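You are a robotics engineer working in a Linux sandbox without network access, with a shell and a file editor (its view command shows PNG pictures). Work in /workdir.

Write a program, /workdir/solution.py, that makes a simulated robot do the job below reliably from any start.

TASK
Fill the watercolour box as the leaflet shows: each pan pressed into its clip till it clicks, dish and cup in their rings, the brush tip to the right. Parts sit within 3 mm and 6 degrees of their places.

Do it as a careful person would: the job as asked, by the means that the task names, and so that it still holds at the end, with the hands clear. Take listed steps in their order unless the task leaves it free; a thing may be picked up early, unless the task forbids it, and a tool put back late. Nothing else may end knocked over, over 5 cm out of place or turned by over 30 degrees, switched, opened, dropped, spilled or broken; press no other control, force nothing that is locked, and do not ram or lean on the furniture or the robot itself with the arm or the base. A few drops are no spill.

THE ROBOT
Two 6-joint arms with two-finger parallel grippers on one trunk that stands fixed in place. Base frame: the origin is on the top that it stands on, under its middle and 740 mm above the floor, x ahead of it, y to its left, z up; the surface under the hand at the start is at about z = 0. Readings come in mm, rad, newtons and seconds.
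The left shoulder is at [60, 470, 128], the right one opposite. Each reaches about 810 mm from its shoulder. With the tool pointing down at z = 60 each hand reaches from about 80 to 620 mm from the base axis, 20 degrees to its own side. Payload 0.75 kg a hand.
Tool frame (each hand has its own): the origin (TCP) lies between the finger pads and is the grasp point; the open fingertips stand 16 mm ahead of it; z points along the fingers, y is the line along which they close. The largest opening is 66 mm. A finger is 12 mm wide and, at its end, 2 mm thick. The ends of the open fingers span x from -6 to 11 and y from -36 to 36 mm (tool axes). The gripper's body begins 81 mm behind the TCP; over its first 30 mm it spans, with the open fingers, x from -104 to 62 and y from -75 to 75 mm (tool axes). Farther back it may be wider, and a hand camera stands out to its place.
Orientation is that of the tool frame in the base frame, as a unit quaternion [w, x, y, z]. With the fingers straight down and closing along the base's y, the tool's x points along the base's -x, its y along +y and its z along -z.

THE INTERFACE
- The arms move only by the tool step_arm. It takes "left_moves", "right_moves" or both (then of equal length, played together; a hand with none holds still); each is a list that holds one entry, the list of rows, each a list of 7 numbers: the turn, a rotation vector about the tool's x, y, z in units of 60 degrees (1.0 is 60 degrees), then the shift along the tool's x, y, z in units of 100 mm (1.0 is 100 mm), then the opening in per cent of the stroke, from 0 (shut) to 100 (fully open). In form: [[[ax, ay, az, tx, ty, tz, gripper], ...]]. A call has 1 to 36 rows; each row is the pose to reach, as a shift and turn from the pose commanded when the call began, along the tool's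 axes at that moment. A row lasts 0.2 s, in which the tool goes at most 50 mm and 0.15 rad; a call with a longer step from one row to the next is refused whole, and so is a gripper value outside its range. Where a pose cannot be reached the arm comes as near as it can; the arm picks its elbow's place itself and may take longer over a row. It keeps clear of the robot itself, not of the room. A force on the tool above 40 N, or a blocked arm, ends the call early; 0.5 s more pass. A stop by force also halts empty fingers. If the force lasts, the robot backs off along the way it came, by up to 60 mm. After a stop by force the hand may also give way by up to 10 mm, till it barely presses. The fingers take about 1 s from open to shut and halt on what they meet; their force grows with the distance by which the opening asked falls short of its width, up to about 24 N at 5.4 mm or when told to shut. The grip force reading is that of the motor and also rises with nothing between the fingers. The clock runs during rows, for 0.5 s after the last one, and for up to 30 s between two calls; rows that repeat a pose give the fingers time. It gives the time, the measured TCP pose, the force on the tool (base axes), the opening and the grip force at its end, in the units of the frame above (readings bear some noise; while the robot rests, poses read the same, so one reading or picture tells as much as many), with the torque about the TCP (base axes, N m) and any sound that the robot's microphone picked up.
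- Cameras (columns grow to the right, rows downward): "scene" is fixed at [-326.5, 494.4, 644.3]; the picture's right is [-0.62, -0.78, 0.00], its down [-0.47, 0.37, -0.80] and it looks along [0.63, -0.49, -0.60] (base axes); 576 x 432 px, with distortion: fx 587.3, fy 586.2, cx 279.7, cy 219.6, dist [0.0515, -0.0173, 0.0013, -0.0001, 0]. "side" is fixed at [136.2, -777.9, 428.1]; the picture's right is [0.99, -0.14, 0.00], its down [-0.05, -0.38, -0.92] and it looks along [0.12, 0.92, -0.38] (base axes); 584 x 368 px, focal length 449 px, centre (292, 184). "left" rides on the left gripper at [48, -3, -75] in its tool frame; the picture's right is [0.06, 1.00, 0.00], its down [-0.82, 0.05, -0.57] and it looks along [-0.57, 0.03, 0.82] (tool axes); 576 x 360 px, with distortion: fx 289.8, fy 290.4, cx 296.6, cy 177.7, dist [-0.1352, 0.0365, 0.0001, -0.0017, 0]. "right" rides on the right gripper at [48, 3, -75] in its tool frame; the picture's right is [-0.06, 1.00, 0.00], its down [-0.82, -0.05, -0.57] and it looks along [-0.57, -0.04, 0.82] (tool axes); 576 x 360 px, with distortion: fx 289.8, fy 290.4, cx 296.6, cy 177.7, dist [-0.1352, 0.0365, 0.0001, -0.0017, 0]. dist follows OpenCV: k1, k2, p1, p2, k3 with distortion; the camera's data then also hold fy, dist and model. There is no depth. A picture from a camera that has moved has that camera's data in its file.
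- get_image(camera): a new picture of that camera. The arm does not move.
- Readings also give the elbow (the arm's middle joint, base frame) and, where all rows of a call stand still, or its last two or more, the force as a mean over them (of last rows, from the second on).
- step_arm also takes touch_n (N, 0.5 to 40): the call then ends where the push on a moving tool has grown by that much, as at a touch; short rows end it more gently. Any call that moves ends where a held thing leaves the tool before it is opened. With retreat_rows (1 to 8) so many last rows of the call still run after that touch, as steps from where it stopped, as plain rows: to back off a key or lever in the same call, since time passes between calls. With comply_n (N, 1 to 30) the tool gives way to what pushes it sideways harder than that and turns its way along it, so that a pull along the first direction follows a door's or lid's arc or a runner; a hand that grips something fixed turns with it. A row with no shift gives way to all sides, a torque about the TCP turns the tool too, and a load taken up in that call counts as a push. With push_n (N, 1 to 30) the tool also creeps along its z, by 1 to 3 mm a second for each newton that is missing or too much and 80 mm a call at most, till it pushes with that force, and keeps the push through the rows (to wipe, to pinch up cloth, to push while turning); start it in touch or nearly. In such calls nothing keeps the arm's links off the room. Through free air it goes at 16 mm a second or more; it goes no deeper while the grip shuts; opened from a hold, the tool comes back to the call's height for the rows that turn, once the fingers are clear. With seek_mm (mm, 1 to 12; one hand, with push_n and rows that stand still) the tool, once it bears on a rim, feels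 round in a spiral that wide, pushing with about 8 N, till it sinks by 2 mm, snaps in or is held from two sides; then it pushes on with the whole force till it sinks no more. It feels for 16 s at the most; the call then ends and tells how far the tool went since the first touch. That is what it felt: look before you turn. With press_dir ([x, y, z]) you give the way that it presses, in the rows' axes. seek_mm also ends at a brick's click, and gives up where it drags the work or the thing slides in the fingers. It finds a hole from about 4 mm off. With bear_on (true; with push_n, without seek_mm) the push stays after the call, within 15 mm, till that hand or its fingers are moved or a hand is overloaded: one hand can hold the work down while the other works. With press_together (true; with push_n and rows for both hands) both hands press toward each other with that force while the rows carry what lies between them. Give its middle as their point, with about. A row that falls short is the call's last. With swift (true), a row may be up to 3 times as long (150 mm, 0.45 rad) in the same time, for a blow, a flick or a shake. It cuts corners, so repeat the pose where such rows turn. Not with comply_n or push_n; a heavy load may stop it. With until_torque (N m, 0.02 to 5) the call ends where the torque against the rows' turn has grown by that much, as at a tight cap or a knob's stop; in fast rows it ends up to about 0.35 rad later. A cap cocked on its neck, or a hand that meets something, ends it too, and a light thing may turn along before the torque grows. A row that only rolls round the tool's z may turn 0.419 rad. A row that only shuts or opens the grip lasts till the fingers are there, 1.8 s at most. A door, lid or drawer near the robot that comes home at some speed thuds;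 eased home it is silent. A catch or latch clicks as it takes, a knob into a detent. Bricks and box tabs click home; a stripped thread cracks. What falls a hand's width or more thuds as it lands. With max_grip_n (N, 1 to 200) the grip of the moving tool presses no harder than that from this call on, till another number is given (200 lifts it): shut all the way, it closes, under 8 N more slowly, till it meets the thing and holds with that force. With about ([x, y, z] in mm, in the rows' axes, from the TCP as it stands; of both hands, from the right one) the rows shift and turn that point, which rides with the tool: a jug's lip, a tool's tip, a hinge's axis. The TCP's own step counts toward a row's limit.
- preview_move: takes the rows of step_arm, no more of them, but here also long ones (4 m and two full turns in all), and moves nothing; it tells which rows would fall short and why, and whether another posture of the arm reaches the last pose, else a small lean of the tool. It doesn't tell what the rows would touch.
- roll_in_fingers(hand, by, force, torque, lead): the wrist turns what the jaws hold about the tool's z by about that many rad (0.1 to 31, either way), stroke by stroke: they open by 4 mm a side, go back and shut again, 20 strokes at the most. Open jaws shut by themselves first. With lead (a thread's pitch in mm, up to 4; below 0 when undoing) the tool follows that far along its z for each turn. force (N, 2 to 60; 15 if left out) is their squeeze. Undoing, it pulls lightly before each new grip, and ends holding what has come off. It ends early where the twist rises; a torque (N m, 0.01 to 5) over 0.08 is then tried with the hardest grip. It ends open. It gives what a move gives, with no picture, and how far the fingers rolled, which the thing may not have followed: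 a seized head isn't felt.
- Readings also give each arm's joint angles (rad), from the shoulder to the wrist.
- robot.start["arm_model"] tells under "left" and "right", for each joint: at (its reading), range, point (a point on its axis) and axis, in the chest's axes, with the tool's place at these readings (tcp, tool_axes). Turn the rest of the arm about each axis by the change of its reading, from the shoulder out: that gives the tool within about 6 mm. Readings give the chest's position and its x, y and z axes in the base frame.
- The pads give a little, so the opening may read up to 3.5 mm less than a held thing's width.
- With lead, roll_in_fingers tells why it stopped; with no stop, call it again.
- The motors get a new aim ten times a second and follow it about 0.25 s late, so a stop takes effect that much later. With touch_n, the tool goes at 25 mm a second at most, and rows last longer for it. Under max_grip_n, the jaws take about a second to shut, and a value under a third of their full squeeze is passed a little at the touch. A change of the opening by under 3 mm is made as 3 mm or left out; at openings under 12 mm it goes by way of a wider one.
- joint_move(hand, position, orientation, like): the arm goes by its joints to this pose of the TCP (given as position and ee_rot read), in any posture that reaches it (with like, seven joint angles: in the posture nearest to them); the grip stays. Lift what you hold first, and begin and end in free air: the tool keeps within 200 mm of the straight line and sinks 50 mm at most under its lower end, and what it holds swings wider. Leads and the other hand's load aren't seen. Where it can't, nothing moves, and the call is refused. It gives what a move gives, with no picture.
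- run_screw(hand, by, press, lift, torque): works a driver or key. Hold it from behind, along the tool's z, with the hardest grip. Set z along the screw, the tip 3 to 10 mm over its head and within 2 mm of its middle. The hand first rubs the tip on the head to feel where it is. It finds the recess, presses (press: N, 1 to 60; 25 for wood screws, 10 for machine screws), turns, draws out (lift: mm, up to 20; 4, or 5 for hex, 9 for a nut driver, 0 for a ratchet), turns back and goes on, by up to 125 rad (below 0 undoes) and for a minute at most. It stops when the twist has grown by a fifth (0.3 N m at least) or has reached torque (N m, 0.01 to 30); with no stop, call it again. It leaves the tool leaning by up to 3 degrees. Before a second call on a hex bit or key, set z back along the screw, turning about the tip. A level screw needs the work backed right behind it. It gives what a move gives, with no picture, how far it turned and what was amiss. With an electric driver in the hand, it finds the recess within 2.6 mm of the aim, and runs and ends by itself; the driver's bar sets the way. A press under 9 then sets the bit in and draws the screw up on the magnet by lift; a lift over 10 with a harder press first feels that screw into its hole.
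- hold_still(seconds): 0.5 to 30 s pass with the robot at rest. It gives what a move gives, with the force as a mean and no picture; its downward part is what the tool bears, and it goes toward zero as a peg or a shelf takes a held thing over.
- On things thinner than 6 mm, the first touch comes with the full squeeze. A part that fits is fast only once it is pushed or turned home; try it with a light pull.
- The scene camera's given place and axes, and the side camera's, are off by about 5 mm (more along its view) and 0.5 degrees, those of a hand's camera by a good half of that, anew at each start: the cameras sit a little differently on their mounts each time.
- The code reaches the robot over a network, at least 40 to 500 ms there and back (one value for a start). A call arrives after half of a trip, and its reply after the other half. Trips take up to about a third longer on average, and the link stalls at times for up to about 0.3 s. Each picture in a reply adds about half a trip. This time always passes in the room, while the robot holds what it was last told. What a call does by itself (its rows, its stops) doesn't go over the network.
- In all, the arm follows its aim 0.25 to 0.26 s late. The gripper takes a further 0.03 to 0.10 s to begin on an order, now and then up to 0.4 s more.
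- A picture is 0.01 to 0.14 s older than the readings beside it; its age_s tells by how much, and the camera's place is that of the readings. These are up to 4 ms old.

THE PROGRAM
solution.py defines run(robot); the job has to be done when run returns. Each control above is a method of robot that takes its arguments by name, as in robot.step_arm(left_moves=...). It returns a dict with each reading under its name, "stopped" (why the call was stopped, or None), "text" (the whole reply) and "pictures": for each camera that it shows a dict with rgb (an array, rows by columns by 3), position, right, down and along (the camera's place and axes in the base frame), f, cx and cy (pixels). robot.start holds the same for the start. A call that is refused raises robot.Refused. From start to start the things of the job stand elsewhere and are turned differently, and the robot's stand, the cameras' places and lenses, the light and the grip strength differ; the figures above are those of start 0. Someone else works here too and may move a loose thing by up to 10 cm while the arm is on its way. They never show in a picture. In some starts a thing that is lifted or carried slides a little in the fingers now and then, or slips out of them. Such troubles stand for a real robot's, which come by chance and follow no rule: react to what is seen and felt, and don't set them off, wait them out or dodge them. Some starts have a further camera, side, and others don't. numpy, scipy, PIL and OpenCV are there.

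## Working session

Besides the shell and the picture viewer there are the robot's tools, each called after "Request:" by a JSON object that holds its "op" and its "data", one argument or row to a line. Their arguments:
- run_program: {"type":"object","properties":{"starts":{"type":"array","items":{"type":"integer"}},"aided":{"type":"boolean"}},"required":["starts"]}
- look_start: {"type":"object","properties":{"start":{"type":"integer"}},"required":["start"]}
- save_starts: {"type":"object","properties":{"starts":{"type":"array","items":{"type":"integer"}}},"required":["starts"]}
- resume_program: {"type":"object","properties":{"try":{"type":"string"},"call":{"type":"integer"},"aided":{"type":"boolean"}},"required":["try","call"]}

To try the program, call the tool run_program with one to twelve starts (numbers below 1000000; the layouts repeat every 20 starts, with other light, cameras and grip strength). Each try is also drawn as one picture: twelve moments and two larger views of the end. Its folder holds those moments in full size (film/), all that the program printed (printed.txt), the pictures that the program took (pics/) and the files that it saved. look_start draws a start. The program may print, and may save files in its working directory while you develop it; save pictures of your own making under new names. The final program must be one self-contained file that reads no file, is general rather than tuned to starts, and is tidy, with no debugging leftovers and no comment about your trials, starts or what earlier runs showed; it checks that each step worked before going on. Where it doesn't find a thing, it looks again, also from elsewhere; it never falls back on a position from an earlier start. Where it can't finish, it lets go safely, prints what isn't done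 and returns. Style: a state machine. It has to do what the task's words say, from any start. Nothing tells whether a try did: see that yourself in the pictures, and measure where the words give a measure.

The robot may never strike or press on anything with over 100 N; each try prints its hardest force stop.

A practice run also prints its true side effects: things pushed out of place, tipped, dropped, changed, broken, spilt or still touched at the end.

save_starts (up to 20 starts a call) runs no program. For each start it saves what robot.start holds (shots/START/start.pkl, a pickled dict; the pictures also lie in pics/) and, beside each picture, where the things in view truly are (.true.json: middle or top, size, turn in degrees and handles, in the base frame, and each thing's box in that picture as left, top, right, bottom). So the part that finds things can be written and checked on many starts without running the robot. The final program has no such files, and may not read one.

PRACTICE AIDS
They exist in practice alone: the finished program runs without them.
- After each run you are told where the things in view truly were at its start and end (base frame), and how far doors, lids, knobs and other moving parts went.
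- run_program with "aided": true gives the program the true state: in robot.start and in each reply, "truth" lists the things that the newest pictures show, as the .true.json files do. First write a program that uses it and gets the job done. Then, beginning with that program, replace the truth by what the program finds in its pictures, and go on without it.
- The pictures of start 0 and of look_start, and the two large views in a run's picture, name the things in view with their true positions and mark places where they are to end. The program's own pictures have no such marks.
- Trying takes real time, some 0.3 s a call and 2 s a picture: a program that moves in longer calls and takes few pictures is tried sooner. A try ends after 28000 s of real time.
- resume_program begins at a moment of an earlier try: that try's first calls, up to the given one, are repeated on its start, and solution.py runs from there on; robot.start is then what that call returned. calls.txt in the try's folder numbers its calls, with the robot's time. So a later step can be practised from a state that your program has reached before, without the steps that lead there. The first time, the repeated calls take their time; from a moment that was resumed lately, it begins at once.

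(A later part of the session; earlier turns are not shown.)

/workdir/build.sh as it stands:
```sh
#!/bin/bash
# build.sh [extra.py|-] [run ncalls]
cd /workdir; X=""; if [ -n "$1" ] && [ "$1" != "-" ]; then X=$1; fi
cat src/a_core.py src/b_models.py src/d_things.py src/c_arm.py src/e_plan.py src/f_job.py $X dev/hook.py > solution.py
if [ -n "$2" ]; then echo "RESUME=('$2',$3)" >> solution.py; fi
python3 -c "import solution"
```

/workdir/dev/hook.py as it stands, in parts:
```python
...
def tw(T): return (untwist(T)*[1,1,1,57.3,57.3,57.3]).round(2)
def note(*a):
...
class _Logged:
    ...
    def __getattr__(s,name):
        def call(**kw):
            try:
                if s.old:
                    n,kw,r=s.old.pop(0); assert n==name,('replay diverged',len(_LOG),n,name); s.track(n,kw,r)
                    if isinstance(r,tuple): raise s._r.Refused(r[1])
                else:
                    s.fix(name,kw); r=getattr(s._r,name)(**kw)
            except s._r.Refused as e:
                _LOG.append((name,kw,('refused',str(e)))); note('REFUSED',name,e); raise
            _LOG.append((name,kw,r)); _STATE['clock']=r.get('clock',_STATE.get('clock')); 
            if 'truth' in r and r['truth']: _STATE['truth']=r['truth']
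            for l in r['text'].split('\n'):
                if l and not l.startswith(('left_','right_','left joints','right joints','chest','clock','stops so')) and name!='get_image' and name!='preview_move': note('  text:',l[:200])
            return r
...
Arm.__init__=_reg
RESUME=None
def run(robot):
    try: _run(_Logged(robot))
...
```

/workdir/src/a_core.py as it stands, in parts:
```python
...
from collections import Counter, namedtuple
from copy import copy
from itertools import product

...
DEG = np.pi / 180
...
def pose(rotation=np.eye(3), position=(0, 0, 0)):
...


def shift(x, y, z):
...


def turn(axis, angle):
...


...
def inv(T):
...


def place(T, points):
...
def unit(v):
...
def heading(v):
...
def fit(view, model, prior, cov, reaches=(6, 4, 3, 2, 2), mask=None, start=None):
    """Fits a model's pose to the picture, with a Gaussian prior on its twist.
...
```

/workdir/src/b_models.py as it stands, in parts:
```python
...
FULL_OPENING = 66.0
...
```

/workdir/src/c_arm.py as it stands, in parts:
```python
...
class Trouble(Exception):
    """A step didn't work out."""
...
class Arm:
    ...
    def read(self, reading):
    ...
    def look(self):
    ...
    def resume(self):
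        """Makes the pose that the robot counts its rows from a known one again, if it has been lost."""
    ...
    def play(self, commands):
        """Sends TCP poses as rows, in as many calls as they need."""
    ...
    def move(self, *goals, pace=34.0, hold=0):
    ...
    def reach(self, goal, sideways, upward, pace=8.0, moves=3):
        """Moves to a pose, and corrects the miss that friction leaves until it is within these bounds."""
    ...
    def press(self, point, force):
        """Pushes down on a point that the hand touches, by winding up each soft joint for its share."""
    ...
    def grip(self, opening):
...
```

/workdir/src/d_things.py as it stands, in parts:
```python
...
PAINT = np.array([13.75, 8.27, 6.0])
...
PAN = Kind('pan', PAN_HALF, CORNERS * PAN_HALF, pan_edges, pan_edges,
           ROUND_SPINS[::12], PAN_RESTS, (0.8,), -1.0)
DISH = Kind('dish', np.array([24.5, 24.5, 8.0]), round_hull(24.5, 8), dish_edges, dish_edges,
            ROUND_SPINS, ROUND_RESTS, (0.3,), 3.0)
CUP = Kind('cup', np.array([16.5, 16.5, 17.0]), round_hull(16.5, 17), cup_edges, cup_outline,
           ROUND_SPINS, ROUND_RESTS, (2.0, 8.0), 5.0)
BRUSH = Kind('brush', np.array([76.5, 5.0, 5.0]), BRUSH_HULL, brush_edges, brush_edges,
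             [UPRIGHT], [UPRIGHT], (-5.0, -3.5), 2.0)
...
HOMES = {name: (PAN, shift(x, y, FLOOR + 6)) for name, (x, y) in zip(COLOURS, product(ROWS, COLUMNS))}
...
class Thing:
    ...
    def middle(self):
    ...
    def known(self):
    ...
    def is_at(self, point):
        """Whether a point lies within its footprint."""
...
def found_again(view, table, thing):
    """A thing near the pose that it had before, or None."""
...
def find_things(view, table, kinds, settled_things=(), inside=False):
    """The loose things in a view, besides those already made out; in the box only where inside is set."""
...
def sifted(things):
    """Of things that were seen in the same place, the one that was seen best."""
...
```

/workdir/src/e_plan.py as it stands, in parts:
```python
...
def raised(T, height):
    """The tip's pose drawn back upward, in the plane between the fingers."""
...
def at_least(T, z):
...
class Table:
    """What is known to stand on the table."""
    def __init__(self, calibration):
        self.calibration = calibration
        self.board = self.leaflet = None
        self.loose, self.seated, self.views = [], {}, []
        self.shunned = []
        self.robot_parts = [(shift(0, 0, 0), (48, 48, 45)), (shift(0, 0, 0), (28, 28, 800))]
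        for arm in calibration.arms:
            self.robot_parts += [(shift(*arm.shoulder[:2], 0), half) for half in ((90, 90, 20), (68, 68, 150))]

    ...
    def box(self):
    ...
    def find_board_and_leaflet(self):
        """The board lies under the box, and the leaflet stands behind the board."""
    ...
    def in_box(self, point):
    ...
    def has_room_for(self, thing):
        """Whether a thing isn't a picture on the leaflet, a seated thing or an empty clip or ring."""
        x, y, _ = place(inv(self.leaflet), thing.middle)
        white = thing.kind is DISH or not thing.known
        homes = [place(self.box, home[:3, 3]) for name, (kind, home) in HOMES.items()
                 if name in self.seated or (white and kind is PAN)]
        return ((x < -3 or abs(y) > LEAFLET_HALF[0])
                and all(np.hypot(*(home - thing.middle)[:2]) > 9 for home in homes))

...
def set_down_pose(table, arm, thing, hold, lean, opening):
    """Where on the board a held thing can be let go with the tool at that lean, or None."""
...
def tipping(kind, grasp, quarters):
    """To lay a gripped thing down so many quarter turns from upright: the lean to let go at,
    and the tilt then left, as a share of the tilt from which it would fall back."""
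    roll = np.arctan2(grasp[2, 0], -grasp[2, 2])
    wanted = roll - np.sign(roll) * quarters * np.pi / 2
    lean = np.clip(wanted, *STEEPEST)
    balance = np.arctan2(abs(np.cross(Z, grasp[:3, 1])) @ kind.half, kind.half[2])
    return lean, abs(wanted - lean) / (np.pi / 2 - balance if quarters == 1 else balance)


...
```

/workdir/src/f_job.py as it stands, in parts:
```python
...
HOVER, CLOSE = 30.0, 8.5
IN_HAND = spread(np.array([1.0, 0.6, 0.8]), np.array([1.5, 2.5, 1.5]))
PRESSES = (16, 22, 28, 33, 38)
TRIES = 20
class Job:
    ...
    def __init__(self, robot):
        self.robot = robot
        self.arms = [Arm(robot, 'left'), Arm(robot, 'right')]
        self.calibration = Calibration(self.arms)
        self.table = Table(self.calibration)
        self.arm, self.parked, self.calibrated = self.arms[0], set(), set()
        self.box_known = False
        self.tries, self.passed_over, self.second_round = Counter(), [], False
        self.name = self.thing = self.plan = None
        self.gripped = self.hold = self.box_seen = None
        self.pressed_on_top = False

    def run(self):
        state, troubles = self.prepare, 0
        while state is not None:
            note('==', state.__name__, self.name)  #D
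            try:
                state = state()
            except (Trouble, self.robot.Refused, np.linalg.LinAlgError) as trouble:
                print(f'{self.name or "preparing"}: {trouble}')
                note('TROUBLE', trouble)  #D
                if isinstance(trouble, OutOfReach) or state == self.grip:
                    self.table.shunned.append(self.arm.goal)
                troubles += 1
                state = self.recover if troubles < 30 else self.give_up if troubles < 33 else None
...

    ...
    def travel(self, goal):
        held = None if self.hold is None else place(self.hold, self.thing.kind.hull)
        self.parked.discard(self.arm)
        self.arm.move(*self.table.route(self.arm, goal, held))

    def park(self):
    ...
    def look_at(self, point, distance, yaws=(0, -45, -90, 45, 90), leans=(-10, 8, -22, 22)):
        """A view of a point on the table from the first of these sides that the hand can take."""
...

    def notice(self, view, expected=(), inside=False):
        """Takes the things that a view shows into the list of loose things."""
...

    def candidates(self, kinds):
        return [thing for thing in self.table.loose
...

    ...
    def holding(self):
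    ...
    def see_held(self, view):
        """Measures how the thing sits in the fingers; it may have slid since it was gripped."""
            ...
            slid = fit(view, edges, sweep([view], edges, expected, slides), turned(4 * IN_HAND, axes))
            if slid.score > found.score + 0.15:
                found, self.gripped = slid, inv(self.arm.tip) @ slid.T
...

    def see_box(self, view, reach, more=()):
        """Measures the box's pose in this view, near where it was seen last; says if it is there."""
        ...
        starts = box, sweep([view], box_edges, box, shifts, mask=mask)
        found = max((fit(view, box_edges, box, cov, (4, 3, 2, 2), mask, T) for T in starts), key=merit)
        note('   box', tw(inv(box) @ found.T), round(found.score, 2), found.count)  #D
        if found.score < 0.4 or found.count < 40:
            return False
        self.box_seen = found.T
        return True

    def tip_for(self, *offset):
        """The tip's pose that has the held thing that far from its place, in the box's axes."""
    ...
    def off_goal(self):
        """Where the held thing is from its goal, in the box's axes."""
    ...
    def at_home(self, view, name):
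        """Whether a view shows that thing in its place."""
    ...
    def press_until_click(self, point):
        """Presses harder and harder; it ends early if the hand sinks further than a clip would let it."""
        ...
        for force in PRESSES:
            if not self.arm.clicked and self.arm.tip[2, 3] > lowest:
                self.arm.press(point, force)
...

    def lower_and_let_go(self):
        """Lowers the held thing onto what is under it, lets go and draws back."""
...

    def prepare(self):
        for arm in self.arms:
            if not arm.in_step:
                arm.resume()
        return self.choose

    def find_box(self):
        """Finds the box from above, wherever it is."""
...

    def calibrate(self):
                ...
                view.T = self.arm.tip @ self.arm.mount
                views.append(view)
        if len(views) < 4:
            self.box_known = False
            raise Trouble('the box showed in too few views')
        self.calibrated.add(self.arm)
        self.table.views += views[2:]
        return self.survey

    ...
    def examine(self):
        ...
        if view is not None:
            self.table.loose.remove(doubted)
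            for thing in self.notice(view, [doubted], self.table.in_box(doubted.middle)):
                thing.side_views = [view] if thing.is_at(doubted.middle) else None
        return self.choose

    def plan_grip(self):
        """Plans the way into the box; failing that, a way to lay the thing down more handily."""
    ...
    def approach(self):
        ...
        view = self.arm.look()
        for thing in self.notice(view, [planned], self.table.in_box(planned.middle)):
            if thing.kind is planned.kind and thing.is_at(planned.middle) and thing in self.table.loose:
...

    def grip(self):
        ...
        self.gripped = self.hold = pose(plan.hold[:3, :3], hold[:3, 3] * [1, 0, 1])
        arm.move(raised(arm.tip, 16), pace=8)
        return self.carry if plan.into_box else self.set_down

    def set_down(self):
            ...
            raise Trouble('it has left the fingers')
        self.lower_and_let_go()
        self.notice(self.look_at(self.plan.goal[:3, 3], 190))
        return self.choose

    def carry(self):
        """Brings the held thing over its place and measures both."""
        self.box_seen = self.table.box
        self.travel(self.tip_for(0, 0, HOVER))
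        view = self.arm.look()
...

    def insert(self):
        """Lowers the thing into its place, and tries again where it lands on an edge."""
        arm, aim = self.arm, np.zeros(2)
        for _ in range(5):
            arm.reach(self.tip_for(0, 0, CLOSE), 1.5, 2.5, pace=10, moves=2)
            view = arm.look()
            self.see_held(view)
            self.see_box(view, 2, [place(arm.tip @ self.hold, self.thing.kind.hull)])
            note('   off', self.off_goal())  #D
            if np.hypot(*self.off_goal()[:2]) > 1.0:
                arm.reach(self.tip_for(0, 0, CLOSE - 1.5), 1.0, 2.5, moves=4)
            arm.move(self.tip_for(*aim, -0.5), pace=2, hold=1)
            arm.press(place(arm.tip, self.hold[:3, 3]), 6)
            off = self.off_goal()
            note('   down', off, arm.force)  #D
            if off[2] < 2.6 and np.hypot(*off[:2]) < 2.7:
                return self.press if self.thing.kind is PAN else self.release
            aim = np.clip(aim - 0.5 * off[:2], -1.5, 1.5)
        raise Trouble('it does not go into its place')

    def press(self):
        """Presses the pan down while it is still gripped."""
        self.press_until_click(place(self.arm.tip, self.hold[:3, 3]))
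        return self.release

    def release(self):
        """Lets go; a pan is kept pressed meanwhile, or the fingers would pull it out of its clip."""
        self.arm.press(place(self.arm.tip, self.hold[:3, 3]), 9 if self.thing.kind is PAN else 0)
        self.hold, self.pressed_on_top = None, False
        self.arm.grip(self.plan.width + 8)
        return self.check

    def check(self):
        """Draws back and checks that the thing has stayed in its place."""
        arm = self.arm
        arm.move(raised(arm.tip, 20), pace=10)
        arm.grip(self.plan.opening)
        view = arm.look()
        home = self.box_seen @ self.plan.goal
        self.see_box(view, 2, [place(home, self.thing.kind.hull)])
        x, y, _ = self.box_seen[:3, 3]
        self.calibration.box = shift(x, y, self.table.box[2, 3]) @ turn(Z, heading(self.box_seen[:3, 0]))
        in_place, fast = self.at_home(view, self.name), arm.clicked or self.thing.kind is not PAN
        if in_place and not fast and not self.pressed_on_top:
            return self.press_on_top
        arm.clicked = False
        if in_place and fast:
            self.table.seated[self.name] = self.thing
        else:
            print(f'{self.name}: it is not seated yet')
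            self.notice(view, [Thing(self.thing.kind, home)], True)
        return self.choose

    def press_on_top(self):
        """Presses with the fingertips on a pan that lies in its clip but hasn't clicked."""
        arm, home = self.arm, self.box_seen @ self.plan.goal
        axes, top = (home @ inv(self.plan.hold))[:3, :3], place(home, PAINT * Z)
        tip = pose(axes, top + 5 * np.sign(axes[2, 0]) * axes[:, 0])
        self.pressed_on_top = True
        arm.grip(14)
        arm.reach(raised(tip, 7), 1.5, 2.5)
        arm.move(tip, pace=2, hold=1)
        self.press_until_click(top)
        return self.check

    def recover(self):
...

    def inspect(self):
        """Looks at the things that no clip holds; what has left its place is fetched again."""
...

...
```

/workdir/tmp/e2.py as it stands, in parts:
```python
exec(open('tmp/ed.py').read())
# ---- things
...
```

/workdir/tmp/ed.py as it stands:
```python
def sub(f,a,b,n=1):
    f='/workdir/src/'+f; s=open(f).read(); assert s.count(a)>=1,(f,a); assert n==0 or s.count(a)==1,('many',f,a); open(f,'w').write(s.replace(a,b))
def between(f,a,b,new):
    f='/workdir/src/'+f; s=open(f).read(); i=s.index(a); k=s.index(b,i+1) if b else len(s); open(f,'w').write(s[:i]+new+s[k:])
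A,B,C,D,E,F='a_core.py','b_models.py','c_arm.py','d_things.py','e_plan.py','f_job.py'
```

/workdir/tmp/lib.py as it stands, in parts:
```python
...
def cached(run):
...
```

```bash
cd /workdir; export OMP_NUM_THREADS=1 OPENBLAS_NUM_THREADS=1; cat > tmp/e3.py <<'EOF'
exec(open('tmp/ed.py').read())
sub(E,"roll = np.arctan2(grasp[2, 0], -grasp[2, 2])","roll = np.arctan2(-grasp[2, 0], -grasp[2, 2])")
sub(E,'''        homes = [place(self.box, home[:3, 3]) for name, (kind, home) in HOMES.items()
                 if name in self.seated or (white and kind is PAN)]
''','''        homes = [place(self.box, home[:3, 3]) for name, (_, home) in HOMES.items()
                 if white or name in self.seated]
''')
sub(A,"from copy import copy\n","from contextlib import suppress\nfrom copy import copy\n")
sub(F,"PRESSES = (16, 22, 28, 33, 38)","PRESSES, HARDEST = (14, 18, 22, 26, 30, 34), 31.0")
sub(F,"        self.pressed_on_top = False\n\n    def run","        self.placing, self.goes, self.top_presses = False, 0, 0\n\n    def run")
sub(F,'''        self.parked.discard(self.arm)
''','''        self.parked.discard(self.arm)
        self.arm.resume()
''')
between(F,"    def notice(","    def candidates(",'''    def notice(self, view, expected=None, trusted=False, inside=False):
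        """Takes what a view shows into the list of loose things; a trusted thing that fits has no rival."""
        if view is None:
            return []
        kinds = [kind for name, (kind, _) in HOMES.items() if name not in self.table.seated]
        again = list(filter(None, [expected and found_again(view, self.table, expected)]))
        sure = [thing for thing in again if trusted and thing.score > 0.8]
        found = sifted(again + find_things(view, self.table, kinds, sure, inside))
        for thing in found:  #D
            note('   saw', thing.kind.name, tw(thing.T), round(thing.score, 2), thing.paint)  #D
        self.table.loose = sifted(self.table.loose + found)
        return found

''')
sub(F,"            if slid.score > found.score + 0.15:","            if slid.score > found.score + 0.15 and slid.count > 1.25 * found.count:")
between(F,"        found = max((fit(view, box_edges, box, cov, (4, 3, 2, 2), mask, T)","        self.box_seen = found.T",'''        found = max((fit(view, box_edges, box, cov, (4, 3, 2, 2), mask, T) for T in starts),
                    key=lambda found: found.count / (1 + (np.hypot(*(found.T - box)[:2, 3]) / 7) ** 2))
        note('   box', tw(inv(box) @ found.T), round(found.score, 2), found.count)  #D
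        if found.score < 0.54 * self.arm.clarity or found.count < 40:
            return False
''')
sub(F,"            if not self.arm.clicked and self.arm.tip[2, 3] > lowest:","            if not self.arm.clicked and self.arm.tip[2, 3] > lowest and np.linalg.norm(self.arm.force) < HARDEST:")
sub(F,'''            if not arm.in_step:
                arm.resume()
        return self.choose''','''            arm.resume()
        return self.choose''')
sub(F,"        views = []\n        first","        views, scores = [], []\n        first")
sub(F,"                views.append(view)\n","                views.append(view)\n                scores.append(found.score)\n")
sub(F,"        self.calibrated.add(self.arm)\n","        self.calibrated.add(self.arm)\n        self.arm.clarity = np.median(scores)\n")
between(F,"            self.table.loose.remove(doubted)","        return self.choose",'''            self.table.loose.remove(doubted)
            for thing in self.notice(view, doubted, inside=self.table.in_box(doubted.middle)):
                thing.side_views = [view] if thing.is_at(doubted.middle) else None
            doubted.quality = 0.0
            self.table.loose = sifted(self.table.loose + [doubted])
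''')
sub(F,"self.notice(view, [planned], self.table.in_box(planned.middle))","self.notice(view, planned, True, self.table.in_box(planned.middle))")
sub(F,"        arm.move(raised(arm.tip, 16), pace=8)\n","        self.goes = 0\n        arm.move(raised(arm.tip, 16), pace=8)\n")
between(F,"    def insert(self):","    def press(self):",'''    def insert(self):
        """Lowers the thing into its place, and tries again where it lands on an edge."""
        arm, aim = self.arm, np.zeros(2)
        self.placing, self.top_presses, arm.clicked = True, 0, False
        for _ in range(3):
            arm.reach(self.tip_for(0, 0, CLOSE), 1.5, 2.5, pace=10, moves=2)
            view = arm.look()
            self.see_held(view)
            self.see_box(view, 2, [place(arm.tip @ self.hold, self.thing.kind.hull)])
            note('   off', self.off_goal())  #D
            if np.hypot(*self.off_goal()[:2]) > 1.0:
                arm.reach(self.tip_for(0, 0, CLOSE - 1.5), 1.0, 2.5, moves=4)
            arm.move(self.tip_for(*aim, -0.5), pace=2, hold=1)
            arm.press(place(arm.tip, self.hold[:3, 3]), 5)
            off = self.off_goal()
            note('   down', off, arm.force)  #D
            if arm.clicked or (off[2] < 2.6 and np.hypot(*off[:2]) < 2.7):
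                return self.press if self.thing.kind is PAN else self.release
            aim = np.clip(aim - 0.5 * off[:2], -1.5, 1.5)
        self.goes += 1
        if self.goes == 2:
            raise Trouble('it does not go into its place')
        arm.move(raised(arm.tip, 16), pace=8)
        return self.carry

''')
between(F,"    def release(self):","    def inspect(self):",'''    def release(self):
        """Lets go; a pan is kept pressed meanwhile, or the fingers would pull it out of its clip."""
        self.arm.press(place(self.arm.tip, self.hold[:3, 3]), 7 if self.thing.kind is PAN else 0)
        self.hold = None
        self.arm.grip(self.plan.width + 8)
        return self.check

    def check(self):
        """Draws back and checks that the thing is in its place, and that a pan has clicked."""
        arm, thing, home = self.arm, self.thing, self.box_seen @ self.plan.goal
        arm.move(at_least(arm.tip, home[2, 3] + thing.kind.half[2] + 16), pace=10)
        arm.resume()
        arm.grip(self.plan.opening)
        view = arm.look()
        self.see_box(view, 4, [place(home, thing.kind.hull)])
        x, y, _ = self.box_seen[:3, 3]
        self.calibration.box = shift(x, y, self.table.box[2, 3]) @ turn(Z, heading(self.box_seen[:3, 0]))
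        in_place = self.at_home(view, self.name)
        if arm.clicked if thing.kind is PAN else in_place:
            self.table.seated[self.name] = thing
        elif in_place and self.top_presses < 2:
            return self.press_on_top
        else:
            print(f'{self.name}: it is not seated yet')
            thing.T, thing.quality = self.box_seen @ self.plan.goal, 0.0
            for found in self.notice(view, thing, in_place, True):
                found.side_views = [] if in_place and found.is_at(thing.middle) else None
        self.placing = False
        return self.choose

    def press_on_top(self):
        """Presses with the fingertips on a pan that lies in its clip but hasn't clicked."""
        arm, home = self.arm, self.box_seen @ self.plan.goal
        axes, top = (home @ inv(self.plan.hold))[:3, :3], place(home, PAINT * Z)
        tip = pose(axes, top + 5 * np.sign(axes[2, 0]) * axes[:, 0])
        self.top_presses += 1
        arm.grip(14)
        arm.reach(raised(tip, 7), 1.5, 2.5)
        arm.move(tip, pace=2, hold=1)
        self.press_until_click(top)
        return self.check

    def recover(self):
        """Backs off upward; a thing that is still held, and not by a clip, is then put down on the board."""
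        arm = self.arm
        if self.hold is None or not self.holding() or (self.placing and arm.clicked):
            self.hold = None
            arm.grip(min(FULL_OPENING, max(arm.opening, arm.width + 8)))
        with suppress(OutOfReach):
            arm.play([shift(0, 0, rise * (arm.tip[2, 3] < 120)) @ arm.command for rise in (10, 25, 40)])
        arm.in_step = False
        arm.resume()
        if self.hold is None:
            return self.check if self.placing else self.look_around
        self.placing, self.thing.T = False, arm.tip @ self.hold
        lean = tipping(self.thing.kind, inv(self.hold), 0)[0]
        goal = set_down_pose(self.table, arm, self.thing, self.hold, lean, self.plan.opening)
        if goal is None:
            self.lower_and_let_go()
            return self.look_around
        self.plan = self.plan._replace(goal=goal, hold=self.hold, into_box=False)
        return self.set_down

    def look_around(self):
        """Looks under the hand for the thing in turn, if its place is no longer known."""
        if self.thing is not None and self.thing not in self.table.loose:
            self.thing = None
            self.notice(self.look_at(self.arm.tip[:3, 3], 200), inside=True)
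        return self.choose

''')
sub(F,'''        self.lower_and_let_go()
        self.notice(self.look_at(self.plan.goal[:3, 3], 190))
        return self.choose
''','''        self.lower_and_let_go()
        return self.look_around
''')
between(F,"    def prepare(self):","    def find_box(self):","")
sub(F,"state, troubles = self.prepare, 0","state, troubles = self.choose, 0")
sub(F,'''        self.box_seen = self.table.box
        self.travel(self.tip_for(0, 0, HOVER))''','''        self.box_seen, self.placing = self.table.box, False
        self.travel(self.tip_for(0, 0, HOVER))''')
s=open('dev/hook.py').read()
s=s.replace("        def call(**kw):\n","        def call(**kw):\n            if len(_LOG)>CAP+(RESUME[1] if RESUME else 0): raise RuntimeError('call cap')\n").replace("RESUME=None\n","RESUME=None; CAP=720\n")
open('dev/hook.py','w').write(s)
EOF
python3 tmp/e3.py; ./build.sh; sed -n 1,60p runs/014_start4/dbg.txt | grep -n "==" | head -8; head -5 runs/014_start4/calls.txt | cut -c1-200
```

```text
1:[0 t=0] == prepare None
2:[2 t=2.5] == choose None
3:[2 t=2.5] == calibrate None
4:[3 t=4.6] == find_box None
6:[5 t=8.3] == choose None
7:[5 t=8.3] == calibrate None
15:[20 t=38.9] == survey None
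24:[28 t=52.1] == choose None
1 1.5 s joint_move
2 2.5 s joint_move
3 4.6 s step_arm
4 8.3 s step_arm
5 8.6 s get_image
```

```bash
cd /workdir; export OMP_NUM_THREADS=1 OPENBLAS_NUM_THREADS=1; cat > tmp/r1.py <<'EOF'
exec(open('tmp/lib.py').read())
NAMES={'pan':'paint pan','dish':'porcelain mixing dish','cup':'copper water cup','brush':'pocket brush'}
for run in sys.argv[1:]:
    C,arms,V,truth=cached(run); tb=Table(C); tb.views=[v for i,v in V.items() if i<=56][2:]; tb.find_board_and_leaflet()
    t0=[t for t in truth if 'paint box' in t['name']][0]; W=C.box@inv(shift(*t0['centre'][:2],0)@turn(Z,(t0['yaw']+90)*DEG))
    n=bad=0; allT=[]; found=set(); t1=time.time()
    for i,v in V.items():
        if i>260: break
        if i<20 or 29<i<47: continue
        if i>56 and v.width<31: continue
        for f in find_things(v,tb,[PAN,DISH,CUP,BRUSH]):
            n+=1; c=[(np.hypot(*(place(W,t['centre'])-f.middle)[:2]),k,t) for k,t in enumerate(v.truth) if t['name']==NAMES[f.kind.name]]
            d,_,t=min(c,default=(99,0,None)); tilt=between(f.T[:3,2],Z)/DEG
            if d>8 or abs(tilt-t['tilt'])>25 and f.kind is not BRUSH:
                bad+=1; print('  ',run,i,f.kind.name,f.middle.round(),round(tilt),round(f.score,2),'q',round(f.quality*1e3,1),'el',round(unit(v.eye-f.middle)[2],2),f.paint,'|',round(d),t and (t['centre'],t['tilt']))
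            elif i<=56: found.add(tuple(t['centre']))
    print(run,n,bad,'survey found',len(found),round(time.time()-t1),flush=True)
EOF
(python3 tmp/r1.py 012_start0 013_start14 013_start4 014_start13 014_start15 > tmp/a.txt & python3 tmp/r1.py 014_start17 014_start18 014_start5 014_start6 014_start8 > tmp/b.txt; wait); cat tmp/a.txt tmp/b.txt
```

```text
012_start0 64 0 survey found 13 23
013_start14 52 0 survey found 13 34
   013_start4 28 pan [ 322. -166.   27.] 90 0.81 q 0.3 el 0.96 None | 270 ([306.0, 102.0, 18.0], 0)
013_start4 215 1 survey found 13 59
014_start13 93 0 survey found 13 48
014_start15 54 0 survey found 13 38
   014_start17 48 pan [352. 375.  10.] 82 0.89 q 1.0 el 0.64 None | 2 ([360.0, 374.0, 12.0], 25)
   014_start17 48 pan [401. 189.  21.] 26 0.96 q 0.6 el 0.59 None | 16 ([424.0, 184.0, 6.0], 0)
014_start17 93 2 survey found 13 26
014_start18 63 0 survey found 13 25
   014_start5 24 dish [ 470. -243.    8.] 180 0.96 q 2.1 el 0.65 None | 14 ([453.0, -245.0, 20.0], 0)
   014_start5 227 pan [256. 154.  18.] 180 0.87 q 3.4 el 0.67 None | 1 ([256.0, 152.0, 18.0], 0)
014_start5 71 2 survey found 13 39
014_start6 48 0 survey found 13 24
   014_start8 24 pan [170.  28.   7.] 157 0.96 q 0.3 el 0.72 None | 6 ([158.0, 30.0, 6.0], 0)
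014_start8 41 1 survey found 13 15
```

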